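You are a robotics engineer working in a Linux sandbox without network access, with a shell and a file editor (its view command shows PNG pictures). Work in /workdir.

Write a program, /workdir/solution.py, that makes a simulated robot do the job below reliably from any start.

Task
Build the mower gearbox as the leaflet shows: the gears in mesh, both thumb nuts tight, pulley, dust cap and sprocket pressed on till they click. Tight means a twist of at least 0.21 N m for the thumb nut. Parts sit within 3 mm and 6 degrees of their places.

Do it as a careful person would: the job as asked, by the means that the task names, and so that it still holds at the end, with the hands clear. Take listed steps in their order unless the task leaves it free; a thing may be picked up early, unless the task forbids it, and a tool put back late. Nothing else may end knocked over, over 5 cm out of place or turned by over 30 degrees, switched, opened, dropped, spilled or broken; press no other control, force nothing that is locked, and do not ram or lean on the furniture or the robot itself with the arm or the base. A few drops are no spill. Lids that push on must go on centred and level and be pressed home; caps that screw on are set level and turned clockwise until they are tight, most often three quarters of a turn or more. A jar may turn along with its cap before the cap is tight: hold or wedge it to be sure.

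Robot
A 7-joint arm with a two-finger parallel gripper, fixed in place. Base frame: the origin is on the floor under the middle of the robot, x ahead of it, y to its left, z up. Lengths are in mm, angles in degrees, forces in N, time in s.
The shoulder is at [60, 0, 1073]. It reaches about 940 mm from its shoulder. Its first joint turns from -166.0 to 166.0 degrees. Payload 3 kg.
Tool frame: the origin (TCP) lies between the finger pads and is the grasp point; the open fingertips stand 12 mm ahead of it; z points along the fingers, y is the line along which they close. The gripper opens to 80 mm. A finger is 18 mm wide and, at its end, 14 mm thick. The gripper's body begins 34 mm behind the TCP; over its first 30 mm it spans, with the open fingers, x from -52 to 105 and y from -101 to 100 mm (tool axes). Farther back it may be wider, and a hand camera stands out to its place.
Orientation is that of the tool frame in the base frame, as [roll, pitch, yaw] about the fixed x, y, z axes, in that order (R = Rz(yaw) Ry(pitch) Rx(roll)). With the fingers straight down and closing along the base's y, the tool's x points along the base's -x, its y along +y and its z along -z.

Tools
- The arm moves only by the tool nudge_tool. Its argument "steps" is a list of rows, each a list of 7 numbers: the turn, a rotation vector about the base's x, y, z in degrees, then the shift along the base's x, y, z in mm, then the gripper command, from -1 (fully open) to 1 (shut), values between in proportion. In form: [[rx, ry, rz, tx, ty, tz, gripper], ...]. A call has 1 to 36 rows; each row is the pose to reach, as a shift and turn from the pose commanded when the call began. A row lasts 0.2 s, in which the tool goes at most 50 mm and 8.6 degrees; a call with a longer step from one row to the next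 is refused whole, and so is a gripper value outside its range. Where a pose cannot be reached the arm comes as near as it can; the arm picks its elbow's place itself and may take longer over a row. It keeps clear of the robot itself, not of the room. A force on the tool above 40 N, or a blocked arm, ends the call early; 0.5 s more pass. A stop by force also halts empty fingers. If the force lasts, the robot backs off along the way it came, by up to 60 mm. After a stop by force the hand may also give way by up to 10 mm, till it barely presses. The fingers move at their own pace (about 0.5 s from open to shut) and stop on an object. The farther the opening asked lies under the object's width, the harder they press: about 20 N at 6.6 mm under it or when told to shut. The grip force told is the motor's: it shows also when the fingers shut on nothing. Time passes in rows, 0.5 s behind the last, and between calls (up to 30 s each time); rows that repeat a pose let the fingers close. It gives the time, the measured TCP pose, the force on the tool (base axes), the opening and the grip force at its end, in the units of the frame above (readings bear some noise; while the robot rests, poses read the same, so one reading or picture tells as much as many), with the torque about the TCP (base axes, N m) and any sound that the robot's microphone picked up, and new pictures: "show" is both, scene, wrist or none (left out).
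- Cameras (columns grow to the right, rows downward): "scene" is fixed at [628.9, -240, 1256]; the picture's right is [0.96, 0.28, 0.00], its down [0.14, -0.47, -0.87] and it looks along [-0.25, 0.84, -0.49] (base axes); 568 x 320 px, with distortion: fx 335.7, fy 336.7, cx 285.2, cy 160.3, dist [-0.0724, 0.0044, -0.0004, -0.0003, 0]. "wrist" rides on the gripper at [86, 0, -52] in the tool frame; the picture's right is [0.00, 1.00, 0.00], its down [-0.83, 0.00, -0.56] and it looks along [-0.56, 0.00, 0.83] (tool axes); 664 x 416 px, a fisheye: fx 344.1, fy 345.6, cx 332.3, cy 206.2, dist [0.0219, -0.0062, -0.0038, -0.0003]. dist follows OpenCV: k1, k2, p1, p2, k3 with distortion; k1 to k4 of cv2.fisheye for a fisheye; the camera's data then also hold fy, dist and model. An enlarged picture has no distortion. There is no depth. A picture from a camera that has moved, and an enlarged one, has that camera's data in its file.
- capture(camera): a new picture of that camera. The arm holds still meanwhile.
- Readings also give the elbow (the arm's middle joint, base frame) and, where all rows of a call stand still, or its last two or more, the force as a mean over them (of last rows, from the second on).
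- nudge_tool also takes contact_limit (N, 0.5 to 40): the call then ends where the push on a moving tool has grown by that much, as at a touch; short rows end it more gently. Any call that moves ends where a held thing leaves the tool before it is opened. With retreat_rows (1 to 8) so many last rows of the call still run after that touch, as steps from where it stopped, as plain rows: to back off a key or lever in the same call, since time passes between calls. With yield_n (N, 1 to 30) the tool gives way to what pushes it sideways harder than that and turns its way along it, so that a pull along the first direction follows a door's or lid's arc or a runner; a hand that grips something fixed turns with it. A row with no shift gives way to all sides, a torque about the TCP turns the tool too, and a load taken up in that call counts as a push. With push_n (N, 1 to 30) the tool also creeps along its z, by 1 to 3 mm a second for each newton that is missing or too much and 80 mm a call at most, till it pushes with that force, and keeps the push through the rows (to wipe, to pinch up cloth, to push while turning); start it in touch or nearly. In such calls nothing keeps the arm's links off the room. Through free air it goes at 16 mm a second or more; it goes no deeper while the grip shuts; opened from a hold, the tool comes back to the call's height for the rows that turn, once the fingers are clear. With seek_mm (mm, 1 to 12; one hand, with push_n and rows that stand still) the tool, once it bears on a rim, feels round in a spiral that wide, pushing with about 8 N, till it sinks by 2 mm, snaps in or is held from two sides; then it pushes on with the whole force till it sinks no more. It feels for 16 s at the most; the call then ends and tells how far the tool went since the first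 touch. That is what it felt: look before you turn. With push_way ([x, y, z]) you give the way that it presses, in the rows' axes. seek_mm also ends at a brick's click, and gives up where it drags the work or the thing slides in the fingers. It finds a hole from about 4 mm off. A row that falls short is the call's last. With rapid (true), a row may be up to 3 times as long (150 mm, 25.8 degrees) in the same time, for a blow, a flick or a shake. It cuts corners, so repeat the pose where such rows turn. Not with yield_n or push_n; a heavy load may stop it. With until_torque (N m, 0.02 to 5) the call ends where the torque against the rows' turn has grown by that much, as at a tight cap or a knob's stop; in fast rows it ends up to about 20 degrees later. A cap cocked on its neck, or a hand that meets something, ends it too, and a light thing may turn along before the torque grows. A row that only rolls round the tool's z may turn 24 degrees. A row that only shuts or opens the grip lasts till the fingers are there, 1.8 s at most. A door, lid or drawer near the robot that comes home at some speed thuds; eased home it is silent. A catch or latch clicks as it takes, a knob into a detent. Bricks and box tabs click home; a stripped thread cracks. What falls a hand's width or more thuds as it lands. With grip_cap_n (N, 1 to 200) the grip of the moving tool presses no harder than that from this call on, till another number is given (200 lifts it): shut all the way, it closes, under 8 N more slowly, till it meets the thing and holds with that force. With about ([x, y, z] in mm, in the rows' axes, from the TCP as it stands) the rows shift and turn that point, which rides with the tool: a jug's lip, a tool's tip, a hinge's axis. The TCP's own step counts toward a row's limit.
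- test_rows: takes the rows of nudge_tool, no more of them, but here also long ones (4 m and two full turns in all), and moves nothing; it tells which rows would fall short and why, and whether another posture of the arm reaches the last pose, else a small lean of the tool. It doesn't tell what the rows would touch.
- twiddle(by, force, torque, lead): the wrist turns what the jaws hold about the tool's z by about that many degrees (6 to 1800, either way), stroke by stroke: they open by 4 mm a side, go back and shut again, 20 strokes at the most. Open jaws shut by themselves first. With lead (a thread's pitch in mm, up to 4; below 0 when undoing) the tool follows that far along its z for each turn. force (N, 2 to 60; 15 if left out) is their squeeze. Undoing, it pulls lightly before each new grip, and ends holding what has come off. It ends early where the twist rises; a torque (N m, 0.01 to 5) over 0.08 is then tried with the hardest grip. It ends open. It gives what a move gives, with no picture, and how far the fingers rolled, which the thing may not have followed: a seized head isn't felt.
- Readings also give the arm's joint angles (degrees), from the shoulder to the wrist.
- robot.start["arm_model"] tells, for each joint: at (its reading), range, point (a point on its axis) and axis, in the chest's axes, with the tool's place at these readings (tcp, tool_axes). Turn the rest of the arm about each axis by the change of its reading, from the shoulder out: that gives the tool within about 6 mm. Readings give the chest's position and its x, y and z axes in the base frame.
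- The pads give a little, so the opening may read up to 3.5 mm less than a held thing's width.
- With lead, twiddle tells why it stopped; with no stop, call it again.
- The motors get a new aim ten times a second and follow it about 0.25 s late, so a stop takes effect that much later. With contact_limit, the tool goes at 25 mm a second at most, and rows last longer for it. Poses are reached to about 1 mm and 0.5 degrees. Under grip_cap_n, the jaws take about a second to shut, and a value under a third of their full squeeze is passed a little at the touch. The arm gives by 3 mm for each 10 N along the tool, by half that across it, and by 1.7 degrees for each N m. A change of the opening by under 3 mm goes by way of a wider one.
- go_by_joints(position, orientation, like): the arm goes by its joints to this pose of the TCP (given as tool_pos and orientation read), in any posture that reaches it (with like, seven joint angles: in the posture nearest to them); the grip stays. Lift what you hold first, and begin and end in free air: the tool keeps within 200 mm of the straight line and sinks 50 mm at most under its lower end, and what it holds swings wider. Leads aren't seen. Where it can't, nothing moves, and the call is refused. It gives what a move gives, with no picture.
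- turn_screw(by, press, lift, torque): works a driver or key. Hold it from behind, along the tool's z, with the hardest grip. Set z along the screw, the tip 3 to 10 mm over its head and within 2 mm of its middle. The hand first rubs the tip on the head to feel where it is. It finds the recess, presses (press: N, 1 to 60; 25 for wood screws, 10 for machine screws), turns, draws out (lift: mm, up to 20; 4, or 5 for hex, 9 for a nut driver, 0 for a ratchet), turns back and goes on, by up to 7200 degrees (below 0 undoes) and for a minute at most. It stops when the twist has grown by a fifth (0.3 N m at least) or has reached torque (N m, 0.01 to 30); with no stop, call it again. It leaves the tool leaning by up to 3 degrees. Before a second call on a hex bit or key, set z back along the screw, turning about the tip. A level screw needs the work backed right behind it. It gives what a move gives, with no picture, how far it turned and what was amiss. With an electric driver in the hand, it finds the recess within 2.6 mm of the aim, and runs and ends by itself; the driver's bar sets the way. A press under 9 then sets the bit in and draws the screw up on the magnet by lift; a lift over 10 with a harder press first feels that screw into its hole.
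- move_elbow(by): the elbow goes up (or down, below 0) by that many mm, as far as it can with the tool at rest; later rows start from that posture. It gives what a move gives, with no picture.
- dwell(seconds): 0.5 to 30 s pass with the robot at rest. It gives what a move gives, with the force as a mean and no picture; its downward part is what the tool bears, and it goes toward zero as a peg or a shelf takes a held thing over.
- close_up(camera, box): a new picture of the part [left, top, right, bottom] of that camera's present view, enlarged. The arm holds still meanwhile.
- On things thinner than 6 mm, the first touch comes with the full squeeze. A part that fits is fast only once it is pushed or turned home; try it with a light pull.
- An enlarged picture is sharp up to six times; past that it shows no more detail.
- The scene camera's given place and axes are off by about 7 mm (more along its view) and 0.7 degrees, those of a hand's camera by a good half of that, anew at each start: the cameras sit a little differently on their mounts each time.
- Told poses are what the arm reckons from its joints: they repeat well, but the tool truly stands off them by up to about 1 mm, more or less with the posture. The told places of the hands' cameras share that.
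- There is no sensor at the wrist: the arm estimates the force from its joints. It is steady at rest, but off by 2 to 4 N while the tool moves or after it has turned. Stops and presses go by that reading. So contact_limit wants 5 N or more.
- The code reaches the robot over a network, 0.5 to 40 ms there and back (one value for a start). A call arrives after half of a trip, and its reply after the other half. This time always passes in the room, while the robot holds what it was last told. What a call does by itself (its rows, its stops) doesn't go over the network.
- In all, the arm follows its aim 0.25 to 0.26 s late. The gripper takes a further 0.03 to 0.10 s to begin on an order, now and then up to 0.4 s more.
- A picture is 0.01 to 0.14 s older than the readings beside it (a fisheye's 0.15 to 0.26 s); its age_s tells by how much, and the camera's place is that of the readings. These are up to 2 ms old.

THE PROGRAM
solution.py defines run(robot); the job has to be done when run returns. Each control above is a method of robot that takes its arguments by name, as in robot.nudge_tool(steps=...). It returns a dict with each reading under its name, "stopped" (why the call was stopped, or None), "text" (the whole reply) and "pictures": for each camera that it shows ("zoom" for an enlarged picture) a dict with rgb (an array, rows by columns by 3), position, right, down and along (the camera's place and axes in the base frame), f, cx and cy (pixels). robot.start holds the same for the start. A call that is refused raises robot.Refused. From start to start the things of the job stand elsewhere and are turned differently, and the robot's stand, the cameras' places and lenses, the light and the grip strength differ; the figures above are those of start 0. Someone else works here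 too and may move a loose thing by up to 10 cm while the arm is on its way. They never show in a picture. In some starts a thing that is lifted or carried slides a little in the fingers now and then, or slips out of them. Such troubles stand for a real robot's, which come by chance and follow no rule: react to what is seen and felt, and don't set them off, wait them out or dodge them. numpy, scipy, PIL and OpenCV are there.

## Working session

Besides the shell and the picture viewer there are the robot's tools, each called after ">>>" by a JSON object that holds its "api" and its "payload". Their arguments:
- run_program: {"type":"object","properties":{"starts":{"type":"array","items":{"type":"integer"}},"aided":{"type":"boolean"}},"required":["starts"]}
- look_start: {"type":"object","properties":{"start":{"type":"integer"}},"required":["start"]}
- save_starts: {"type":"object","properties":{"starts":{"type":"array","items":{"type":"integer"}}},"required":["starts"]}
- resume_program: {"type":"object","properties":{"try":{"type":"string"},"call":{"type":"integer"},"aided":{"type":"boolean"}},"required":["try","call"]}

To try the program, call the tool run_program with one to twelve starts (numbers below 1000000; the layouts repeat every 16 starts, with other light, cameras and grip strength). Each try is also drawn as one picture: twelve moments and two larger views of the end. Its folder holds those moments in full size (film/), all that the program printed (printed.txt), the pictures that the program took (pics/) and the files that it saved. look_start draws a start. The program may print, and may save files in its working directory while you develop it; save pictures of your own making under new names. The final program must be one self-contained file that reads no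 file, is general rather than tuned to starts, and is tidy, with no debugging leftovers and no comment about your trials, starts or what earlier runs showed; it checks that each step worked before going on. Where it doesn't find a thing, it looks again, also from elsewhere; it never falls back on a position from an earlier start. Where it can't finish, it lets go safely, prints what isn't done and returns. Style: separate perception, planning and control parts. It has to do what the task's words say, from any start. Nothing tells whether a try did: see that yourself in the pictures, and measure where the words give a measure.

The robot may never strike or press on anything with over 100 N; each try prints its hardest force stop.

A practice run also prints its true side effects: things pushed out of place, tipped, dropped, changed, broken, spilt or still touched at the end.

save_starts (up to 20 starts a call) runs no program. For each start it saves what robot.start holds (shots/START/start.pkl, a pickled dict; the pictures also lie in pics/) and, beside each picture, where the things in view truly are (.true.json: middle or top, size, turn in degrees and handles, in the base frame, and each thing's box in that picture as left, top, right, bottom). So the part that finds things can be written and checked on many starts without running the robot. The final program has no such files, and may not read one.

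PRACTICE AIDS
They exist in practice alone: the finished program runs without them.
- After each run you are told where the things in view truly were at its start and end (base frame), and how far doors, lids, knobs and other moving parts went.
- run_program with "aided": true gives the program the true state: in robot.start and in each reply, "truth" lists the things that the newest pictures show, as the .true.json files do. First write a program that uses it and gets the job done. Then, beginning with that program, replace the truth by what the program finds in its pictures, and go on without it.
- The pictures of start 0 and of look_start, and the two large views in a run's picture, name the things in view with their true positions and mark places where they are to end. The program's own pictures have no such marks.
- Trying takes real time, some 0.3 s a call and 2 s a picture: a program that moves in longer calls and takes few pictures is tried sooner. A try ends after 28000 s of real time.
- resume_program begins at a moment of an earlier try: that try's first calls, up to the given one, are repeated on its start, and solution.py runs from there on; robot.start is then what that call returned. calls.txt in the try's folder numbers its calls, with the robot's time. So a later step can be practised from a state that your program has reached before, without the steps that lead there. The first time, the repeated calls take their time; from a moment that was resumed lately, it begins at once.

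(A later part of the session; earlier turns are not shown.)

```bash
cd /workdir && cat ed.py && cat src/b_models.py | sed -n 1,348p
```

```text
def edit(p,*pairs):
    p='/workdir/src/'+p.removesuffix('.py')+'.py'; s=open(p).read()
    for a,b in pairs:
        assert a in s,(p,a); s=s.replace(a,b)
    open(p,'w').write(s)
def cut(p,a,b,new):
    p='/workdir/src/'+p.removesuffix('.py')+'.py'; s=open(p).read(); i=s.index(a); j=s.index(b,i) if b else len(s)
    open(p,'w').write(s[:i]+new+s[j:])

@dataclass
class Solid:
    """A box, or with `round` a cylinder along z, about the middle of its pose."""

    pose: np.ndarray
    half: np.ndarray
    round: bool = False

    @classmethod
    def box(cls, x, y, z):
        spans = np.array([x, y, z], float)
        return cls(pose_of(position=spans.mean(1)), np.ptp(spans, axis=1) / 2)

    @classmethod
    def cylinder(cls, radius, z, at=(0, 0)):
        return cls(pose_of(position=[*at, np.mean(z)]), np.array([radius, radius, np.ptp(z) / 2]), True)

    def moved(self, pose):
        return Solid(pose @ self.pose, self.half, self.round)

    def crossing(self, points, directions):
        """How far along each ray it enters and leaves; entry lies past exit at a miss."""
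        rotation = self.pose[:3, :3]
        p, d = (points - self.pose[:3, 3]) @ rotation, directions @ rotation + 1e-9
        near, far = (-np.sign(d) * self.half - p) / d, (np.sign(d) * self.half - p) / d
        if not self.round:
            return (np.maximum(np.maximum(near[..., 0], near[..., 1]), near[..., 2]),
                    np.minimum(np.minimum(far[..., 0], far[..., 1]), far[..., 2]))
        a = d[..., 0] ** 2 + d[..., 1] ** 2
        b = (p[..., 0] * d[..., 0] + p[..., 1] * d[..., 1]) / a
        square = b * b - (p[..., 0] ** 2 + p[..., 1] ** 2 - self.half[0] ** 2) / a
        root = np.sign(square) * np.sqrt(np.abs(square))
        return np.maximum(near[..., 2], -b - root), np.minimum(far[..., 2], -b + root)

    def distance(self, points):
        """Signed distance of points from its surface."""
        p = (points - self.pose[:3, 3]) @ self.pose[:3, :3]
        if self.round:
            over = np.stack([np.hypot(p[..., 0], p[..., 1]), np.abs(p[..., 2])], -1) - self.half[1:]
        else:
            over = np.abs(p) - self.half
        return np.linalg.norm(np.maximum(over, 0), axis=-1) + np.minimum(over.max(-1), 0)

    def skin(self, pitch):
        """Points on its surface, about `pitch` apart."""
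        x, y, z = (np.linspace(-h, h, int(np.ceil(2 * h / pitch)) + 1) for h in self.half)
        if self.round:
            rings = [(self.half[0], h) for h in z]
            rings += [(r, h) for r in np.arange(0.1, self.half[0], pitch) for h in (z[0], z[-1])]
            points = np.vstack([np.c_[circle(r, pitch), np.full(len(circle(r, pitch)), h)] for r, h in rings])
        else:
            points = np.stack(np.meshgrid(x, y, z), -1).reshape(-1, 3)
            points = points[np.isclose(np.abs(points), self.half).any(1)]
        return carry(self.pose, points)


def circle(radius, pitch):
    """Points round a circle, anticlockwise."""
    angles = np.linspace(0, 2 * np.pi, 4 * int(np.ceil(np.pi * radius / pitch / 2)), endpoint=False)
    return radius * level(angles)[:, :2]


def rounded_rectangle(half_x, half_y, radius):
    corners = [(1, 1), (-1, 1), (-1, -1), (1, -1)]
    arcs = [radius * level(np.linspace(0, np.pi / 2, 7) + k * np.pi / 2)[:, :2]
            + np.multiply(corner, (half_x - radius, half_y - radius)) for k, corner in enumerate(corners)]
    return np.vstack(arcs)


def hidden(points, eye, solids, depth=1.6):
    """Which points have more than `depth` of a solid between themselves and the eye."""
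    directions = unit(eye - points)
    result = np.zeros(directions.shape[:-1], bool)
    for solid in solids:
        enter, leave = solid.crossing(points, directions)
        result |= leave - np.maximum(enter, 0) > depth
    return result


class Outline:
    """The edges by which a thing shows in a picture, as points about `pitch` apart."""

    def __init__(self, solids, pitch):
        self.solids, self.pitch = solids, pitch
        self.creases = np.zeros((0, 4, 3))       # place, direction, the two faces' normals
        self.walls = np.zeros((0, 5))            # centre x and y, radius, height, side

    def add_loop(self, polygon, z, normals=((1, 0), (0, 1))):
        """A closed crease round an anticlockwise polygon; its faces' normals are (outward, up)."""
        closed = np.vstack([polygon, polygon[:1]])
        run = np.r_[0, np.cumsum(np.linalg.norm(np.diff(closed, axis=0), axis=1))]
        count = max(8, int(run[-1] / self.pitch))
        at = (np.arange(count) + 0.5) * run[-1] / count
        places = np.c_[np.interp(at, run, closed[:, 0]), np.interp(at, run, closed[:, 1]), np.full(count, z)]
        along = unit(np.c_[np.diff(closed, axis=0), np.zeros(len(polygon))])[np.searchsorted(run, at) - 1]
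        faces = [out * np.cross(along, UP) + up * UP for out, up in normals]
        self.creases = np.concatenate([self.creases, np.stack([places, along, *faces], 1)])

    def add_knurl(self, radius, z):
        """Teeth in no particular phase: edges that run outward on both faces and upward round the rim."""
        ring = circle(radius, self.pitch * 1.5)
        out = unit(np.c_[ring, np.zeros(len(ring))])
        up = np.broadcast_to(UP, out.shape)
        for height, along, face in ((z[0], out, -up), (z[1], out, up), (np.mean(z), up, out)):
            self.creases = np.concatenate([self.creases, np.stack([radius * out + height * up, along, face, face], 1)])

    def add_turned(self, profile, chamfers, at=(0, 0), skip=()):
        """A turned body from its corners (radius, height, chamfer), from the foot up the outside."""
        corners = []
        for before, (r, z, cut), after in zip(profile[-1:] + profile[:-1], profile, profile[1:] + profile[:1]):
            ways = [unit(np.subtract(other[:2], (r, z))) for other in (before, after)]
            corners += [(r, z) + cut * way for way in ways] if cut and chamfers else [np.array([r, z], float)]
        for before, corner, after in zip(corners[-1:] + corners[:-1], corners, corners[1:] + corners[:1]):
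            if corner[0] == 0 or corner[0] in skip:
                continue
            ways = [unit(corner - before), unit(after - corner)]
            self.add_loop(circle(corner[0], 0.3) + at, corner[1], [(way[1], -way[0]) for way in ways])
            if ways[1][1] > 0.999 and after[1] - corner[1] > 3:
                count = int(np.ceil((after[1] - corner[1]) / self.pitch))
                heights = corner[1] + (np.arange(count) + 0.5) * (after[1] - corner[1]) / count
                self.walls = np.vstack([self.walls] + [(*at, corner[0], z, side) for z in heights for side in (-1, 1)])

    def seen_from(self, eyes):
        """For each eye (in the thing's frame): the points, their directions and which are in sight."""
        eyes = eyes[:, None]
        places, along, one, other = np.moveaxis(self.creases, 1, 0)
        toward = eyes - places
        facing = np.maximum((toward * one).sum(-1), (toward * other).sum(-1)) > 0
        centres = np.c_[self.walls[:, :2], self.walls[:, 3]]
        offset = eyes - centres
        ratio = self.walls[:, 2] / np.maximum(np.hypot(offset[..., 0], offset[..., 1]), 1e-6)
        flanks = centres + self.walls[:, 2:3] * level(heading_of(offset) + self.walls[:, 4] * np.arccos(ratio.clip(0, 1)))
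        points = np.concatenate([np.broadcast_to(places, toward.shape), flanks], 1)
        directions = np.vstack([along, np.tile(UP, (len(centres), 1))])
        in_sight = np.concatenate([facing, ratio < 0.5], 1) & ~hidden(points, eyes, self.solids)
        return points, directions, in_sight


# =============================================================================
# Models: the hand, the work place and the parts
# =============================================================================

CAMERA_PLACE = np.array([86.0, 0, -52])
CAMERA_SLANT = 34 * DEG
CAMERA_POSE = pose_of(turn(-CAMERA_SLANT * EY) @ turn(np.pi / 2 * UP), CAMERA_PLACE)
VIEW_RISE = 7.5 * DEG       # a target this far over the picture's middle keeps clear of the fingers
FULL_OPENING = 80.0
FINGER_REACH = 12.0
WRIST_BACK = 207.0

HAND_BODY = [
    Solid.box((-22, 22), (-103, 103), (-60, -34)),
    Solid.box((-32, 32), (-104, 104), (-112, -60)),
    Solid.box((-53, -25), (-17, 17), (-86, -42)),
    Solid(pose_of(turn(-CAMERA_SLANT * EY), (94, 0, -63)), np.array([15.0, 16, 13])),
    Solid.cylinder(48, (-250, -112)),
]
ROBOT_COLUMN = Solid.cylinder(120, (0, 1100), (50, 0))


def finger_solids(opening):
    steps = [(14, 9.5, (-5, FINGER_REACH)), (20, 10, (-14, -5)), (27, 11, (-34, -14))]
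    return [Solid.box((-wide, wide), sorted([side * opening / 2, side * (opening / 2 + thick)]), z)
            for side in (-1, 1) for thick, wide, z in steps]


# The bench frame: its origin is on the board under the middle of the gearbox's base,
# x runs from the BELT end to the CHAIN end and y away from the bridge plate's rests.
TABLE_Z = -14.0
TABLE_EDGE_Y = -255.0
BOARD = Solid.box((-360, 360), (-205, 105), (TABLE_Z, 0))
BASE_TOP = 22.0
CHAMFER = 1.0       # the edges of the castings show this far under their faces
STUD_TOP = 82.0
SHAFT_TOP = 98.0
THREAD_PITCH = 1.5
BORE_XS = (-45.0, 0.0, 45.0)
STUD_XS = (-100.0, 100.0)
BRIDGE_REST = np.array([0.0, -150, 12])
BASE_SOLIDS = [Solid.box((-128, 128), (-41, 41), (0, 8)), Solid.box((-118, 118), (-22, 22), (8, BASE_TOP))] + [
    Solid.cylinder(5, (BASE_TOP, STUD_TOP), (x, 0)) for x in STUD_XS]
FIXTURES = [BOARD, *BASE_SOLIDS, Solid.box((-96, 96), (-51, 51), (0, 7)), Solid.box((-138, 138), (-24, 24), (0, 7))]
FIXTURES += [Solid.box((x - 15, x + 15), (-100, -70), (0, 4)) for x in range(-140, 141, 56)]
FIXTURES += [Solid.box((x - 4, x + 4), (-172, -128), (0, 12)) for x in (-72, 72)]
FIXTURES += [Solid.box((x - 16, x + 16), (y - 16, y + 16), (0, 13)) for x, y in ((-200, 30), (-280, 10), (-245, -90))]


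def base_outline(pitch):
    outline = Outline(BASE_SOLIDS, pitch)
    outline.add_loop(rounded_rectangle(128, 41, 14), 8)
    outline.add_loop(rounded_rectangle(118, 22, 12), BASE_TOP)
    outline.pitch = pitch / 2
    for x in BORE_XS:
        outline.add_loop(circle(9.25, 0.3) + (x, 0), BASE_TOP, ((0, 1), (0, 1)))
    for x in STUD_XS:
        outline.add_turned([(0, BASE_TOP, 0), (5, BASE_TOP, 0), (5, STUD_TOP, 1), (0, STUD_TOP, 0)], True, (x, 0))
    return outline


def peg_outline(radius, length):
    """A round peg, from the middle of its top."""
    outline = Outline([Solid.cylinder(radius, (-length, 0))], 0.8)
    outline.add_turned([(0, -length, 0), (radius, -length, 0), (radius, 0, radius / 5), (0, 0, 0)], True)
    outline.creases = outline.creases[outline.creases[:, 0, 2] > -length]
    return outline


def bore_outline(radius):
    outline = Outline([], 0.8)
    outline.add_loop(circle(radius, 0.3), 0, ((0, 1), (0, 1)))
    return outline


BASE_ROUGH, BASE_FINE = base_outline(4.0), base_outline(2.5)
BORE, STUD, SHAFT_END = bore_outline(9.25), peg_outline(5, 10), peg_outline(6, 16)


@dataclass
class Gear:
    """A ring of teeth; `flank` is half a tooth as (radius, half its width) from root to tip."""

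    teeth: int
    flank: list
    z: tuple
    phase: float = 0.0

    @property
    def period(self):
        return 2 * np.pi / self.teeth

    def polygon(self):
        radius, half = np.array(self.flank, float).T
        radii, angles = np.r_[radius, radius[::-1]], np.r_[-half / radius, (half / radius)[::-1]]
        return np.vstack([radii[:, None] * level(angles + self.phase + k * self.period)[:, :2] for k in range(self.teeth)])


@dataclass(eq=False)
class Kind:
    """A kind of part. Its z points up as it sits in the gearbox, from its foot.

    `grips` are the bands by which it may be held: (width, lowest z, highest z).
    """

    name: str
    colour: str
    solids: list
    rough: Outline
    fine: Outline
    grips: list
    gears: list = ()
    ends_alike: bool = False

    def __post_init__(self):
        self.round = self.solids[0].round
        self.weight_z = np.average([s.pose[2, 3] for s in self.solids], weights=[s.half.prod() for s in self.solids])
        self.rims = np.array([(s.half[0], s.pose[2, 3] + side * s.half[2]) for s in self.solids for side in (-1, 1)])
        self.radius, self.height = self.rims.max(0)
        self.middle = UP * self.height / 2
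        self.size = np.hypot(self.radius, self.height / 2)
        self.period = max((gear.period for gear in self.gears), default=0.0)
        self.skin = np.vstack([solid.skin(4.0) for solid in self.solids])

    def distance(self, points):
        return np.min([solid.distance(points) for solid in self.solids], axis=0)

    def depth(self, axes):
        """How far its lowest point lies under its middle when its axis points these ways."""
        rise = np.asarray(axes)[..., 2:].clip(-1, 1)
        return (self.rims[:, 0] * np.sqrt(1 - rise ** 2) - (self.rims[:, 1] - self.height / 2) * rise).max(-1)

    def posed(self, middles, axes):
        """Its pose (or many) from the place of its middle and its axis."""
        rotation = turn(level(heading_of(axes) + np.pi / 2) * angle_between(UP, axes)[..., None])
        return pose_of(rotation, middles - axes * self.height / 2)


def turned_kind(name, colour, profile, grips, gears=(), ends_alike=False):
    cores = [Solid.cylinder(min(r0, r1), (z0, z1)) for (r0, z0, _), (r1, z1, _) in zip(profile, profile[1:]) if z1 > z0]
    pitch = 2.8 if gears else 1.8
    rough, fine = Outline(cores, pitch), Outline(cores, pitch * 0.6)
    roots = [gear.flank[0][0] for gear in gears]
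    rough.add_turned(profile, False, skip=roots)
    fine.add_turned(profile, True, skip=roots)
    for gear in gears:
        rough.add_knurl(gear.flank[2][0], gear.z)
        fine.add_loop(gear.polygon(), gear.z[0], ((0, -1), (0, -1)))
        fine.add_loop(gear.polygon(), gear.z[1], ((0, 1), (0, 1)))
    wheels = [Solid.cylinder(gear.flank[-1][0], gear.z) for gear in gears]
    return Kind(name, colour, cores + wheels, rough, fine, grips, gears, ends_alike)


def bridge_kind():
    solids = [Solid.box((-115, 115), (-20, 20), (0, 10))]
    rough, fine = Outline(solids, 4.0), Outline(solids, 2.0)
    for outline in (rough, fine):
        outline.add_loop(rounded_rectangle(115, 20, 14), 10 - CHAMFER)
        outline.add_loop(rounded_rectangle(115, 20, 14), CHAMFER, ((1, 0), (0, -1)))
        outline.pitch /= 2
        for x, radius in [(x, 9.25) for x in BORE_XS] + [(x, 5.6) for x in STUD_XS]:
            outline.add_loop(circle(radius, 0.3) + (x, 0), 10 - CHAMFER, ((0, 1), (0, 1)))
    return Kind("bridge plate", "green", solids, rough, fine, grips=[(40, 0, 10)])


def shaft_profile(*body):
    return [(0, 0, 0), (6, 0, 1.2), (6, 15, 0), (9, 15, 0.8), *body, (9, 46.5, 0.8), (6, 46.5, 0), (6, 84, 1.3), (0, 84, 0)]


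SMALL_FLANK = [(11.9, 1.3), (14.0, 1.7), (15.5, 1.4), (17.4, 0.5)]
LARGE_FLANK = [(26.9, 1.9), (28.5, 1.9), (30.0, 1.55), (32.3, 0.6)]
SPROCKET_FLANK = [(19.6, 5.1), (20.0, 3.6), (21.2, 2.3), (23.0, 1.7), (25.2, 1.9)]

BUSH = turned_kind("bush", "brass", [(6.25, 0, 0.8), (9, 0, 0.8), (9, 10, 0), (13, 10, 0.5), (13, 18, 0.8), (6.25, 18, 0.8)],
            grips=[(26, 10, 18), (18, 0, 10)])
PILLAR = turned_kind("pillar", "grey", [(5.5, 0, 0.8), (10, 0, 0.8), (10, 40, 0.8), (5.5, 40, 0.8)],
              grips=[(20, 0, 40)], ends_alike=True)
NUT = turned_kind("thumb nut", "grey", [(5.4, 0, 0.8), (9, 0, 0.6), (9, 7, 0), (14, 7, 1), (14, 20, 1), (5.4, 20, 0.9)],
           grips=[(28, 7, 20)])
CAP = turned_kind("dust cap", "red", [(0, 16, 0), (6.2, 16, 0), (6.2, 0, 0.8), (10, 0, 0.6), (10, 20, 1), (0, 20, 0)],
           grips=[(20, 0, 20)])
PULLEY = turned_kind("pulley", "yellow",
              [(0, 16, 0), (6.2, 16, 0), (6.2, 0, 0.8), (12, 0, 0), (12, 2, 0), (25, 2, 0.5), (25, 4.5, 0), (17, 9, 0),
               (17, 11, 0), (25, 15.5, 0), (25, 18, 0.3), (12, 18, 0), (12, 20, 0.8), (0, 20, 0)], grips=[(50, 2, 18)])
SPROCKET = turned_kind("sprocket", "grey",
                [(0, 16, 0), (6.2, 16, 0), (6.2, 0, 0.8), (12, 0, 0.6), (12, 8, 0), (19.6, 8, 0), (19.6, 15.8, 0),
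                 (12, 15.8, 0), (12, 20, 0.8), (0, 20, 0)], grips=[(50, 8, 16)], gears=[Gear(12, SPROCKET_FLANK, (8, 15.8))])
PINION = turned_kind("pinion shaft", "grey",
              shaft_profile((9, 17, 0), (11.9, 17, 0), (11.9, 29, 0), (9, 29, 0)),
              grips=[(12, 47, 84)], gears=[Gear(12, SMALL_FLANK, (17, 29))])
DOUBLE = turned_kind("double gear shaft", "grey",
              shaft_profile((9, 17, 0), (26.9, 17, 0), (26.9, 29.6, 0), (11.9, 29.6, 0), (11.9, 43.2, 0), (9, 43.2, 0)),
              grips=[(12, 47, 84)],
              gears=[Gear(24, LARGE_FLANK, (17, 29.6), 7.5 * DEG), Gear(12, SMALL_FLANK, (29.6, 43.2))])
LARGE = turned_kind("large gear shaft", "grey",
             shaft_profile((9, 31, 0), (26.9, 31, 0), (26.9, 43.8, 0), (9, 43.8, 0)),
             grips=[(12, 47, 84)], gears=[Gear(24, LARGE_FLANK, (31, 43.8))])
BRIDGE = bridge_kind()

STOCK = {BRIDGE: 1, BUSH: 6, PINION: 1, DOUBLE: 1, LARGE: 1, PILLAR: 2, NUT: 2, PULLEY: 1, CAP: 1, SPROCKET: 1}
SHAFTS = (PINION, DOUBLE, LARGE)
PRESS_ONS = (PULLEY, CAP, SPROCKET)

# The leaflet, from the middle of its foot; it is taken a little steeper than it stands.
LEAFLET_WIDTH = 420.0
LEAFLET = Solid.box((-LEAFLET_WIDTH / 2 - 4, LEAFLET_WIDTH / 2 + 4), (-3, 130), (0, 305)).moved(pose_of(turn(-22 * DEG * EX)))
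WORK_AREA = ((-520, 520), (TABLE_EDGE_Y - 10, 260))
FENCES = [Solid.box((-900, 900), (340, 900), (TABLE_Z, 300))] + [
    Solid.box(sorted((side * 640, side * 1200)), (TABLE_EDGE_Y, 900), (TABLE_Z, 300)) for side in (-1, 1)]
```

```bash
cd /workdir && cat off.py devlib.py dev3.py mk.sh build.py stats.py; for s in 100 96 12; do echo == $s; grep -v -E "^#|== state" runs/022_start$s/log.txt | tail -32 | cut -c1-220; done
```

```text
from core import *
import pickle,json,time,glob
exec(open('/workdir/devlib.py').read())
np.set_printoptions(suppress=True,precision=2,linewidth=200)
def undist(p):
    K=np.array([[p['f'],0,p['cx']],[0,p['fy'],p['cy']],[0,0,1]]); h,w=p['rgb'].shape[:2]; p=dict(p)
    if p['model']=='fisheye':
        N=np.array([[220,0,332],[0,220,208],[0,0,1.]]); m=cv2.fisheye.initUndistortRectifyMap(K,p['dist'],np.eye(3),N,(w,h),cv2.CV_32FC1)
    else:
        N=K.copy(); N[1,1]=N[0,0]; m=cv2.initUndistortRectifyMap(K,p['dist'],np.eye(3),N,(w,h),cv2.CV_32FC1)
    p.update(rgb=cv2.remap(p['rgb'],*m,cv2.INTER_LINEAR),f=N[0,0],cx=N[0,2],cy=N[1,2]); return View.of(p)
def true_bench(s):
    th=[t for c in ('scene','wrist') for t in json.load(open(f'/workdir/shots/{s%16}/pics/000_{c}.true.json'))['things']]
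    b=[t for t in th if t['name']=='bridge plate'][0]; R=turn(UP*b['yaw']*DEG); o=np.array(b['centre'])+150*R[:,1]; o[2]=754
    return pose_of(R,o)

def load(s):
    d=sorted(glob.glob(f'/workdir/runs/01[0-9]_start{s}/truth.pkl'))[0][:-9]; log=[]
    with open(d+'log.pkl','rb') as f:
        while True:
            try: tag,tgt,pose,z=pickle.load(f)
            except EOFError: break
            z['rgb']=cv2.imdecode(z['rgb'],1); log.append((tag,tgt,pose,z))
    return log,pickle.load(open(d+'truth.pkl','rb'))
def sheet(ims,cols,size,out):
    ims=[cv2.resize(i[:,:,::-1],(size,size*i.shape[0]//i.shape[1]),interpolation=cv2.INTER_AREA) for i in ims]
    while len(ims)%cols: ims.append(ims[0]*0)
    cv2.imwrite(out,np.vstack([np.hstack(ims[i:i+cols]) for i in range(0,len(ims),cols)]))
def views_of(log,H=np.eye(4)):
    out=[]
    for tag,tgt,pose,z in log:
        v=View.of(z,[s.moved(pose) for s in finger_solids(80)] if tag!='scene' else [])
        if tag!='scene': v.camera=v.camera@H
        v.tag=tag; v.tgt=tgt; out.append(v)
    return out
def overlay(view,items,crop=None,size=664,col=(255,0,255)):
    """items: (outline,pose); crop=(centre,radius)"""
    im=view.rgb; A=np.eye(3)[:2]*size/im.shape[1]
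    if crop is not None:
        c=view.project(crop[0]); r=crop[1]/view.grain_at(crop[0]); k=size/2/r; A=np.array([[k,0,size/2-k*c[0]],[0,k,size/2-k*c[1]]])
    im=cv2.warpAffine(im,A,(size,size),flags=cv2.INTER_CUBIC)
    for o,p in items:
        pts,al,s=o.seen_from(carry(inverse(p),view.eye)[None]); u=view.project(carry(p,pts[0][s[0]]))@A[:,:2].T+A[:,2]
        for x in u: cv2.circle(im,(int(x[0]*16),int(x[1]*16)),14,col,-1,cv2.LINE_AA,4)
    return im
STARTS=[1,2,3,7,8,10,12,13]
KIND={'bridge plate':BRIDGE,'flanged bush':BUSH,'pillar':PILLAR,'thumb nut':NUT,'dust cap':CAP,'belt pulley':PULLEY,'drive sprocket':SPROCKET,'pinion shaft':PINION,'double gear shaft':DOUBLE,'large gear shaft':LARGE}
def softened(v,s): return cv2.GaussianBlur(v.rgb,(0,0),s)
def survey(run):
    d=pickle.load(open(glob.glob(f'/workdir/runs/{run}*/survey.pkl')[0],'rb'))
    V=[View(cv2.imdecode(r,1),c,l,[Solid(p,h) for p,h in f]) for r,c,l,f in d['views']]
    return V,d['bench'],d['mount']
def truth_of(s):
    th={}
    for c in ('scene','wrist'):
        for t in json.load(open(f'/workdir/shots/{s%16}/pics/000_{c}.true.json'))['things']: th[(t['name'],tuple(t['centre']))]=t
    return list(th.values())
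def state(run,name):
    b=state0(run,name); b.scene.__dict__.setdefault("failed_picks",[]); return b
def state0(run,name):
    return unpack(pickle.load(open(glob.glob(f'/workdir/runs/{run}{"" if "start" in run else "*"}/state_{name}.pkl')[0],'rb'))[1])
def run_views(run):
    out=[]
    with open(glob.glob(f'/workdir/runs/{run}{"" if "start" in run else "*"}/views.pkl')[0],'rb') as f:
        while True:
            try: d=pickle.load(f)
            except EOFError: return out
            v=View(cv2.imdecode(d['jpg'],1),d['camera'],d['lens'],[Solid(p,h) for p,h in d['fingers']])
            v.truth=d.get('truth'); v.n,v.tag,v.tool,v.target,v.held=d['n'],d['tag'],d['tool'],d['target'],unpack(d['held']); out.append(v)
def show_scene(S):
    print('bench',S.bench[:3,3],round(heading_of(S.bench[:3,0])/DEG,2),'leaflet',None if S.leaflet is None else carry(inverse(S.bench),S.leaflet[:3,3]).round())
    print('; '.join(f'{p.kind.name[:5]} {carry(inverse(S.bench),p.middle).round().astype(int)} t{p.tilt/DEG:.0f} s{p.support:.2f}' for p in S.loose))

import pickle,time,io,os
KINDS={k.name:k for k in list(STOCK)+[BRIDGE]}
def pack(o):
    """plain-data form of an object graph"""
    seen={}
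    def go(o):
        if isinstance(o,Kind): return ('@kind',o.name)
        if o is globals().get('ROBOT',pack): return ('@robot',)
        if isinstance(o,(list,tuple)): return ('@'+type(o).__name__,[go(x) for x in o])
        if isinstance(o,dict): return ('@dict',[(go(k),go(v)) for k,v in o.items() if k!='pictures'])
        if type(o).__name__ in globals() and hasattr(o,'__dict__') and isinstance(globals()[type(o).__name__],type):
            if id(o) in seen: return ('@ref',id(o))
            seen[id(o)]=1
            return ('@obj',id(o),type(o).__name__,{k:go(v) for k,v in o.__dict__.items()})
        return o
    return go(o)
def unpack(d):
    seen={}
    def go(d):
        if not isinstance(d,tuple): return d
        if d[0]=='@kind': return KINDS[d[1]]
        if d[0]=='@robot': return globals().get('ROBOT')
        if d[0]=='@list': return [go(x) for x in d[1]]
        if d[0]=='@tuple': return tuple(go(x) for x in d[1])
        if d[0]=='@dict': return {go(k):go(v) for k,v in d[1]}
        if d[0]=='@ref': return seen[d[1]]
        o=seen[d[1]]=object.__new__(globals()[d[2]]); o.__dict__.update({k:go(v) for k,v in d[3].items()}); return o
    return go(d)
class Wrapped:
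    """counts and logs the robot's calls"""
    def __init__(self,robot,n=0): self.r=robot; self.start=robot.start; self.Refused=robot.Refused; self.n=n; self.B=np.eye(4); self.truth=None
    def __getattr__(self,name):
        def call(**k):
            r=getattr(self.r,name)(**k); self.n+=1
            if r.get('truth') is not None and name=='close_up': self.truth=r['truth']
            if name not in('close_up','dwell','capture'):
                o={a:b for a,b in k.items() if a not in('steps','position','orientation','like','push_way')}
                st=k.get('steps'); 
                B=self.B; p=carry(inverse(B),r['tool_pos'])
                extra=r['text'] if (r['stopped'] or name=='twiddle' or 'push_n' in k or 'heard' in r['text'] or 'short' in r['text']) else ''
                extra=' | '.join(l for l in extra.split('\n') if not l.startswith(('time','tool_pos','orientation','ft_force','moment','grip_','joint angles','elbow','chest','joints allow')))+(' KEY=%r'%r.get('heard') if 'heard' in r['text'] else '')+(' STOPPED=%r'%r['stopped'] if name=='twiddle' else '')
                log(f"#{self.n} {r['time']:.0f}s {name[:6]}{'' if st is None else len(st)} {o or ''} p={p.round(1)} F={(B[:3,:3].T@r['ft_force']).round(1)} w={r['grip_width']} {extra}")
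            return r
        return call
def log(*a):
    with open('log.txt','a') as f: print(*a,file=f)
def keep_views():
    old=Mover.snap
    def snap(self,*a):
        import inspect
        v=old(self,*a); tag='/'.join(f.function for f in inspect.stack()[1:5])
        with open('views.pkl','ab') as f: pickle.dump(dict(n=ROBOT.n,tag=tag,jpg=cv2.imencode('.png',v.rgb)[1],camera=v.camera,lens=v.lens,fingers=[(s.pose,s.half) for s in v.fingers],tool=self.arm.pose,target=a[0],held=pack(self.held),truth=ROBOT.truth),f)
        return v
    Mover.snap=snap
def save_state(name,obj):
    pickle.dump((ROBOT.n,pack(obj)),open(f'state_{name}.pkl','wb')); log(f'== state {name} after call {ROBOT.n}')
def load_state(path):
    n,d=pickle.load(open(path,'rb')); ROBOT.n=n; return unpack(d)
np.set_printoptions(suppress=True,precision=2,linewidth=200)
def PROBE(f):
    if os.environ.get('NOPROBE') or not globals().get('PROBING'): return
    a=f.arm
    log('probe again',a.twiddle(300,60,0.33)); log('probe back',a.twiddle(-120,60,0.5)); log('probe retight',a.twiddle(600,60,0.33))
    for t in (0.45,0.6,0.8): log('probe',t,a.twiddle(200,60,t))
def run(robot):
    global ROBOT
    fresh='arm_model' in robot.start and robot.start['time']<1
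    ROBOT=robot=Wrapped(robot); keep_views(); t=time.process_time()
    if not fresh:
        b=load_state(RESUME); b.scene.__dict__.setdefault("failed_picks",[]); b.mover.arm.__dict__.setdefault('clicked',False)
        b.handler=Handler(b.mover,b.scene); b.fitter=Fitter(b.handler,b.scout)
        pass
    else:
        b=Builder(robot); b.prepare(); save_state('explored',b); log('missing',[k.name for k in b.scene.missing()])
    robot.B=b.scene.bench
    if ORDER and fresh: b.to_do=[b.to_do[k] for k in ORDER]
    try:
        while b.to_do and len(b.scene.fitted)<STOP:
            log('=====',b.to_do[0]); b.fill_next_seat(); save_state(f'done{len(b.scene.fitted)}',b)
    except Trouble as e: print('TROUBLE',e)
    b.withdraw()
    print('fitted',len(b.scene.fitted),'cpu',round(time.process_time()-t))
#!/bin/bash
# mk.sh devfile [run state] ; STOP env
cd /workdir; python3 build.py $1
R=None; if [ -n "$2" ]; then f=$(ls /workdir/runs/$2*/state_$3.pkl); R="'$f'"; python3 -c "import pickle;print('call',pickle.load(open('$f','rb'))[0])"; fi
echo "RESUME=$R; STOP=${STOP:-99}; ORDER=${ORDER:-None}" >> solution.py; python3 -c "import solution"
import glob,sys
src=''.join(open(f).read() for f in sorted(glob.glob('/workdir/src/*.py')))
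import re
src=re.sub(r'\n{4,}','\n\n\n',src).rstrip()+'\n'
open('/workdir/core.py','w').write(src)
if len(sys.argv)>1:
    open('/workdir/solution.py','w').write(src+(open('/workdir/devlib.py').read()+open(sys.argv[1]).read() if sys.argv[1]!='final' else ''))
from off import *
import sys,re,collections
def nums(l): return [float(x) for x in re.findall(r'-?\d+\.?\d*(?:e-?\d+)?',l)]
tot=collections.defaultdict(list)
for d in sorted(sum([glob.glob(f'/workdir/runs/{a}*') for a in sys.argv[1:]],[])):
    run=d.split('/')[-1]
    if not os.path.exists(d+'/state_explored.pkl'): continue
    b=unpack(pickle.load(open(d+'/state_explored.pkl','rb'))[1]); T=true_bench(int(run.split('start')[1])); e=b.scene.bench[:3,3]-T[:3,3]
    L=open(d+'/log.txt').read().split('\n'); H=[];M=[];S=[];G=[];kind=None; first=0; lastgap=None
    for l in L:
        if l.startswith('====='): kind=l.split()[1]+('2' if '62 mm' in l and 'bush' in l else '')
        if l.startswith('held'): H.append(nums(l)[:3]); tot[kind,'held'].append(nums(l)[:7]); first=1
        if l.startswith('mate') and np.any(nums(l)): M.append(nums(l)[:2])
        if l.startswith('gap'):
            lastgap=nums(l)[0]
            if first: tot[kind,'gap'].append(lastgap); first=0
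        if l.startswith('seated'):
            tot[kind,'seated'].append(nums(l)[:5])
            if kind!='thumb': S.append(nums(l)[:3]); G.append(lastgap)
    print(run,'bench err',e.round(1),'held',np.median(H,0),'mate',np.median(M,0),'seated',np.median(S,0),'gap',np.median(G))
for k,v in tot.items():
    v=np.array(v)
    if k[1]=='gap': print(k,' '.join(f'{x:.0f}' for x in v))
    elif k[1]=='held': print(k,'max dev',abs(v[:,:3]).max(0),'tilt',abs(v[:,3:6]).max(0),'min support',v[:,6].min())
    else: print(k,'z',np.percentile(v[:,2],(0,50,100)),'min support',v[:,4].min())
== 100
probe 0.45 False
probe 0.6 False
probe 0.8 False
seated [0.11 0.79 0.51] 0.6 0.88 305
===== thumb nut at +100 mm along the base, 72 mm over the board
locate thumb nut [313.  99.  10.] [ 0.42  0.37 -0.5 ] 0.82 0 2
transfer 0 28 [ 0.   0.  16.5] 2.2 0.2 None
held [-0.01 -0.62  0.09] [ 0.01 -0.01  0.  ] 0.82 236
mate [-0.07 -1.25  0.  ]
gap 8.6
seated [-0.15  1.16  6.97] 0.3 0.84 303
probe again False
probe back False
probe retight False
probe 0.45 False
probe 0.6 False
probe 0.8 False
seated [ 0.35 -0.73  0.2 ] 0.4 0.87 302
probe again False
probe back False
probe retight False
probe 0.45 False
probe 0.6 False
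probe 0.8 False
seated [ 0.49 -0.83  0.34] 0.4 0.88 308
probe again False
probe back False
probe retight False
probe 0.45 False
probe 0.6 False
probe 0.8 False
seated [ 0.58  0.11 -0.37] 0.6 0.82 303
== 96
gap 0.1
seated [-0.24 -0.11  0.48] 0.1 0.71 212
===== thumb nut at -100 mm along the base, 72 mm over the board
locate thumb nut [214. 101.  10.] [0.24 0.39 0.11] 0.82 0 2
transfer 0 28 [ 0.   0.  16.5] 1.0 0.2 None
held [ 0.01  0.18 -0.04] [0.01 0.   0.  ] 0.82 240
mate [ 0.16 -0.65  0.  ]
gap 8.8
seated [-0.52 -0.56  7.11] 0.4 0.85 300
probe again True
probe back False
probe retight True
probe 0.45 False
probe 0.6 False
probe 0.8 False
seated [-0.3  -0.69  0.3 ] 0.3 0.87 302
===== thumb nut at +100 mm along the base, 72 mm over the board
locate thumb nut [73. 77. 10.] [-0.6   0.18  0.53] 0.81 0 2
transfer -5 28 [ 0.  0. 19.] 1.8 1.4 0
locate thumb nut [ 269. -142.   10.] [-2.16 -0.63  0.22] 0.71 1 2
transfer 0 28 [ 0.   0.  16.5] 0.7 0.2 None
held [ 0.   -0.12  0.35] [-0.02  0.01  0.  ] 0.85 217
mate [-0.79 -1.31  0.  ]
gap 9.0
seated [-0.31  1.14  5.92] 1.2 0.79 300
probe again True
probe back False
probe retight True
probe 0.45 False
probe 0.6 False
probe 0.8 False
seated [ 0.59 -0.69  0.03] 0.4 0.84 301
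== 12
probe 0.45 False
probe 0.6 False
probe 0.8 False
seated [-0.6   0.38 -0.25] 0.8 0.84 305
probe again False
probe back False
probe retight False
probe 0.45 False
probe 0.6 False
probe 0.8 False
seated [-0.26  0.25  0.81] 0.6 0.87 302
===== thumb nut at +100 mm along the base, 72 mm over the board
locate thumb nut [111.  88.  10.] [-0.14  0.31 -0.39] 0.84 0 2
transfer 0 28 [ 0.   0.  16.5] 1.1 0.2 None
held [-0.02 -0.53 -1.48] [-0.01 -0.01  0.  ] 0.71 235
mate [-0.87 -1.7   0.  ]
gap 10.1
seated [-0.59 -0.51  7.12] 0.4 0.87 300
probe again False
probe back False
probe retight False
probe 0.45 False
probe 0.6 False
probe 0.8 False
seated [-0.08 -0.34 -0.58] 0.8 0.82 305
probe again False
probe back False
probe retight False
probe 0.45 False
probe 0.6 False
probe 0.8 False
seated [ 0.13 -0.72  0.85] 0.4 0.94 302
```

```bash
cd /workdir && for s in 100 96; do echo == $s; grep -E "twiddl|probe|seated|=====" runs/022_start$s/log.txt | sed -n 1,60p | cut -c1-420; done | head -90
```

```text
== 100
===== pillar at -100 mm along the base, 22 mm over the board
seated [-0.    0.26  0.25] 0.2 0.86 251
===== pillar at +100 mm along the base, 22 mm over the board
seated [ 0.02 -0.18  0.01] 0.0 0.86 249
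===== bridge plate at +0 mm along the base, 62 mm over the board
seated [0.15 0.13 0.36] 0.1 0.71 254
===== thumb nut at -100 mm along the base, 72 mm over the board
#212 408s twiddl {'by': 360, 'force': 15, 'torque': 0.33, 'lead': np.float64(1.5)} p=[-100.7    0.4   93.2] F=[ 0.4 -1.7  0.5] w=42.0 mean force: [-0.71, -1.24, 0.46] | fingers rolled: 360.0 | strokes: 4 STOPPED=None
seated [-0.32 -0.07  6.99] 0.3 0.86 301
#220 482s twiddl {'by': 1080, 'force': 60, 'torque': 0.33, 'lead': np.float64(1.5)} p=[-101.3    1.7   92.9] F=[-0.4 -7.1 -1.4] w=41.8 mean force: [-5.32, -4.69, -1.45] | fingers rolled: 1020.0 | strokes: 7 STOPPED=None
#221 555s twiddl {'by': 1080, 'force': 60, 'torque': 0.33, 'lead': np.float64(1.5)} p=[-101.3    1.6   91.1] F=[-2.  -1.8  0.6] w=42.0 mean force: [-2.64, 0.06, 0.5] | fingers rolled: 779.0 | strokes: 7 STOPPED=None
#222 622s twiddl {'by': 1080, 'force': 60, 'torque': 0.33, 'lead': np.float64(1.5)} p=[-100.9    1.2   91.1] F=[0.1 2.  2. ] w=41.8 mean force: [1.37, 1.4, 2.24] | fingers rolled: 484.0 | strokes: 8 STOPPED=None
#223 652s twiddl {'by': 300, 'force': 60, 'torque': 0.33, 'lead': np.float64(1.5)} p=[-100.6    0.9   91.2] F=[-1.6  0.1  1. ] w=41.8 mean force: [-0.7, 0.98, 1.02] | fingers rolled: 300.0 | strokes: 4 STOPPED=None
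probe again False
#224 663s twiddl {'by': -120, 'force': 60, 'torque': 0.5, 'lead': np.float64(-1.5)} p=[-100.9    1.2   91.9] F=[-1.   1.1  0.4] w=41.8 mean force: [0.23, 1.26, 0.53] | fingers rolled: -120.0 | strokes: 2 STOPPED=None
probe back False
#225 705s twiddl {'by': 600, 'force': 60, 'torque': 0.33, 'lead': np.float64(1.5)} p=[-101.     1.4   91.5] F=[-1.5  0.6  2.4] w=41.8 mean force: [-0.62, 1.6, 2.65] | fingers rolled: 363.0 | strokes: 6 | stopped: the twist at the wrist rose to the torque asked for STOPPED='the twist at the wrist rose to the torque asked for'
probe retight True
#226 714s twiddl {'by': 200, 'force': 60, 'torque': 0.45, 'lead': np.float64(1.5)} p=[-101.3    0.7   91.2] F=[-2.8 -2.8  0.2] w=42.4 mean force: [-3.09, -0.07, -0.07] | fingers rolled: 200.0 | strokes: 2 STOPPED=None
probe 0.45 False
#227 733s twiddl {'by': 200, 'force': 60, 'torque': 0.6, 'lead': np.float64(1.5)} p=[-100.9    1.7   91.5] F=[-1.2 -1.9  1.1] w=42.6 mean force: [-2.38, -0.36, 0.91] | fingers rolled: 200.0 | strokes: 3 STOPPED=None
probe 0.6 False
#228 750s twiddl {'by': 200, 'force': 60, 'torque': 0.8, 'lead': np.float64(1.5)} p=[-101.6    1.7   91.7] F=[-1.5 -4.   0.3] w=42.8 mean force: [-3.23, -1.65, -0.32] | fingers rolled: 200.0 | strokes: 2 STOPPED=None
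probe 0.8 False
seated [-0.26 -0.01 -0.4 ] 0.8 0.81 305
#235 822s twiddl {'by': 1080, 'force': 60, 'torque': 0.33, 'lead': np.float64(1.5)} p=[-100.8    1.4   91.1] F=[-0.1  0.1  1.9] w=42.0 mean force: [0.18, 0.41, 1.64] | fingers rolled: 519.0 | strokes: 7 STOPPED=None
#236 843s twiddl {'by': 300, 'force': 60, 'torque': 0.33, 'lead': np.float64(1.5)} p=[-101.2    1.2   91.6] F=[-0.1 -1.1 -0.3] w=42.0 mean force: [-0.98, -0.17, -0.58] | fingers rolled: 300.0 | strokes: 3 STOPPED=None
probe again False
#237 854s twiddl {'by': -120, 'force': 60, 'torque': 0.5, 'lead': np.float64(-1.5)} p=[-100.4    1.3   91.9] F=[0.2 1.8 0.1] w=42.2 mean force: [1.44, 0.98, 0.43] | fingers rolled: -120.0 | strokes: 2 STOPPED=None
probe back False
#238 913s twiddl {'by': 600, 'force': 60, 'torque': 0.33, 'lead': np.float64(1.5)} p=[-101.4    1.2   91.1] F=[-0.   1.4  0.6] w=41.8 mean force: [1.42, 0.58, 0.96] | fingers rolled: 567.0 | strokes: 7 STOPPED=None
probe retight False
#239 922s twiddl {'by': 200, 'force': 60, 'torque': 0.45, 'lead': np.float64(1.5)} p=[-102.     0.7   91.2] F=[-0.6 -3.8 -1.5] w=42.4 mean force: [-3.38, -2.21, -1.34] | fingers rolled: 200.0 | strokes: 2 STOPPED=None
probe 0.45 False
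#240 939s twiddl {'by': 200, 'force': 60, 'torque': 0.6, 'lead': np.float64(1.5)} p=[-102.4    0.    90.3] F=[-0.8 -4.1 -1.8] w=42.4 mean force: [-3.47, -2.05, -1.65] | fingers rolled: 200.0 | strokes: 2 STOPPED=None
probe 0.6 False
#241 966s twiddl {'by': 200, 'force': 60, 'torque': 0.8, 'lead': np.float64(1.5)} p=[-102.2    1.8   90.4] F=[-1.3  1.3  1.3] w=42.9 mean force: [0.24, 1.24, 0.99] | fingers rolled: 200.0 | strokes: 3 STOPPED=None
probe 0.8 False
seated [-0.11  0.06  0.34] 0.3 0.88 302
#248 1045s twiddl {'by': 1080, 'force': 60, 'torque': 0.33, 'lead': np.float64(1.5)} p=[-100.9    2.5   91.7] F=[1.1 1.6 3.1] w=42.0 mean force: [1.94, -0.15, 2.85] | fingers rolled: 431.0 | strokes: 8 | stopped: the twist at the wrist rose to the torque asked for STOPPED='the twist at the wrist rose to the torque asked for'
#249 1065s twiddl {'by': 300, 'force': 60, 'torque': 0.33, 'lead': np.float64(1.5)} p=[-100.3    2.1   92.4] F=[0.6 1.7 1.8] w=42.0 mean force: [1.45, 0.69, 1.99] | fingers rolled: 300.0 | strokes: 3 STOPPED=None
probe again False
#250 1076s twiddl {'by': -120, 'force': 60, 'torque': 0.5, 'lead': np.float64(-1.5)} p=[-100.9    2.6   93.2] F=[0.6 2.  0.8] w=42.0 mean force: [2.12, 1.31, 0.96] | fingers rolled: -120.0 | strokes: 2 STOPPED=None
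probe back False
#251 1124s twiddl {'by': 600, 'force': 60, 'torque': 0.33, 'lead': np.float64(1.5)} p=[-100.     3.1   92.1] F=[-0.1  2.5  1.8] w=42.0 mean force: [1.62, 1.32, 1.94] | fingers rolled: 600.0 | strokes: 6 STOPPED=None
probe retight False
#252 1134s twiddl {'by': 200, 'force': 60, 'torque': 0.45, 'lead': np.float64(1.5)} p=[-100.7    2.3   92.1] F=[ 0.4 -4.2 -1.1] w=42.2 mean force: [-2.69, -3.16, -0.81] | fingers rolled: 200.0 | strokes: 2 STOPPED=None
probe 0.45 False
#253 1151s twiddl {'by': 200, 'force': 60, 'torque': 0.6, 'lead': np.float64(1.5)} p=[-100.4    2.    91.7] F=[-0.6 -4.  -1.4] w=42.6 mean force: [-3.13, -2.78, -1.25] | fingers rolled: 200.0 | strokes: 2 STOPPED=None
probe 0.6 False
#254 1178s twiddl {'by': 200, 'force': 60, 'torque': 0.8, 'lead': np.float64(1.5)} p=[-101.7    2.7   92.3] F=[0.1 1.8 2.6] w=42.9 mean force: [1.26, 1.38, 2.4] | fingers rolled: 200.0 | strokes: 3 STOPPED=None
probe 0.8 False
seated [0.11 0.79 0.51] 0.6 0.88 305
===== thumb nut at +100 mm along the base, 72 mm over the board
#278 1255s twiddl {'by': 360, 'force': 15, 'torque': 0.33, 'lead': np.float64(1.5)} p=[99.4  2.2 95.2] F=[0.6 1.7 0.3] w=42.0 mean force: [1.39, 0.37, 0.24] | fingers rolled: 360.0 | strokes: 4 STOPPED=None
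seated [-0.15  1.16  6.97] 0.3 0.84 303
#286 1329s twiddl {'by': 1080, 'force': 60, 'torque': 0.33, 'lead': np.float64(1.5)} p=[99.5  2.  93.9] F=[-0.1 -5.  -3.4] w=41.8 mean force: [-3.84, -3.35, -3.7] | fingers rolled: 1030.0 | strokes: 7 STOPPED=None
#287 1395s twiddl {'by': 1080, 'force': 60, 'torque': 0.33, 'lead': np.float64(1.5)} p=[101.    0.5  92.9] F=[ 0.4 -6.  -4.5] w=41.4 mean force: [-3.9, -4.45, -4.9] | fingers rolled: 900.0 | strokes: 6 STOPPED=None
#288 1462s twiddl {'by': 1080, 'force': 60, 'torque': 0.33, 'lead': np.float64(1.5)} p=[100.    2.   92.3] F=[-0.4 -6.1 -4.8] w=42.6 mean force: [-4.62, -4.07, -4.61] | fingers rolled: 721.0 | strokes: 6 STOPPED=None
#289 1502s twiddl {'by': 300, 'force': 60, 'torque': 0.33, 'lead': np.float64(1.5)} p=[100.7   1.7  91.6] F=[-0.2 -2.9 -2.5] w=42.6 mean force: [-2.57, -2.0, -2.5] | fingers rolled: 300.0 | strokes: 4 STOPPED=None
== 96
===== pillar at -100 mm along the base, 22 mm over the board
seated [-0.21  0.33  0.57] 0.3 0.86 246
===== pillar at +100 mm along the base, 22 mm over the board
seated [-0.24  0.25  0.43] 0.3 0.85 249
===== bridge plate at +0 mm along the base, 62 mm over the board
seated [-0.24 -0.11  0.48] 0.1 0.71 212
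===== thumb nut at -100 mm along the base, 72 mm over the board
#170 326s twiddl {'by': 360, 'force': 15, 'torque': 0.33, 'lead': np.float64(1.5)} p=[-100.6    0.5   95.6] F=[-0.5  0.6  1.3] w=42.8 mean force: [0.35, 0.86, 1.14] | fingers rolled: 360.0 | strokes: 4 STOPPED=None
seated [-0.52 -0.56  7.11] 0.4 0.85 300
#178 399s twiddl {'by': 1080, 'force': 60, 'torque': 0.33, 'lead': np.float64(1.5)} p=[-100.7    1.5   93.2] F=[-4.6  1.2 -2.3] w=41.8 mean force: [-2.5, 4.43, -2.25] | fingers rolled: 1020.0 | strokes: 7 STOPPED=None
#179 458s twiddl {'by': 1080, 'force': 60, 'torque': 0.33, 'lead': np.float64(1.5)} p=[-100.9    1.9   90.9] F=[-0.8  0.1  0. ] w=41.8 mean force: [-0.6, 0.5, -0.18] | fingers rolled: 646.0 | strokes: 6 | stopped: the twist at the wrist rose to the torque asked for STOPPED='the twist at the wrist rose to the torque asked for'
#180 485s twiddl {'by': 300, 'force': 60, 'torque': 0.33, 'lead': np.float64(1.5)} p=[-101.9    2.3   91. ] F=[ 1.2 -0.6 -0.1] w=41.8 mean force: [0.51, -1.0, 0.08] | fingers rolled: 179.0 | strokes: 4 | stopped: the twist at the wrist rose to the torque asked for STOPPED='the twist at the wrist rose to the torque asked for'
probe again True
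#181 496s twiddl {'by': -120, 'force': 60, 'torque': 0.5, 'lead': np.float64(-1.5)} p=[-100.9    0.3   91.4] F=[ 1.5 -0.5  0.4] w=41.8 mean force: [0.84, -1.48, 0.56] | fingers rolled: -120.0 | strokes: 2 STOPPED=None
probe back False
#182 511s twiddl {'by': 600, 'force': 60, 'torque': 0.33, 'lead': np.float64(1.5)} p=[-101.6    1.1   90.9] F=[ 2.  -1.6 -0.1] w=41.8 mean force: [0.56, -2.2, 0.39] | fingers rolled: 114.0 | strokes: 3 | stopped: the twist at the wrist rose to the torque asked for STOPPED='the twist at the wrist rose to the torque asked for'
probe retight True
#183 520s twiddl {'by': 200, 'force': 60, 'torque': 0.45, 'lead': np.float64(1.5)} p=[-102.3    0.5   89.7] F=[-3.   1.3 -1.3] w=41.4 mean force: [-0.95, 3.18, -1.13] | fingers rolled: 200.0 | strokes: 2 STOPPED=None
probe 0.45 False
#184 539s twiddl {'by': 200, 'force': 60, 'torque': 0.6, 'lead': np.float64(1.5)} p=[-103.2    1.1   90.8] F=[-4.5  1.8 -1.8] w=42.5 mean force: [-1.55, 3.29, -2.26] | fingers rolled: 200.0 | strokes: 2 STOPPED=None
probe 0.6 False
#185 566s twiddl {'by': 200, 'force': 60, 'torque': 0.8, 'lead': np.float64(1.5)} p=[-102.     1.2   91.2] F=[ 0.8 -1.4  0.9] w=42.8 mean force: [-0.16, -1.13, 0.98] | fingers rolled: 200.0 | strokes: 3 STOPPED=None
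probe 0.8 False
seated [-0.3  -0.69  0.3 ] 0.3 0.87 302
===== thumb nut at +100 mm along the base, 72 mm over the board
#235 691s twiddl {'by': 360, 'force': 15, 'torque': 0.33, 'lead': np.float64(1.5)} p=[100.    0.6  95.9] F=[ 0.5 -1.8  0.1] w=41.8 mean force: [-0.7, -1.19, 0.26] | fingers rolled: 360.0 | strokes: 4 STOPPED=None
seated [-0.31  1.14  5.92] 1.2 0.79 300
#243 764s twiddl {'by': 1080, 'force': 60, 'torque': 0.33, 'lead': np.float64(1.5)} p=[99.8  1.8 92.8] F=[-4.7  2.5 -2.4] w=41.8 mean force: [-1.57, 5.45, -2.37] | fingers rolled: 1030.0 | strokes: 7 STOPPED=None
```

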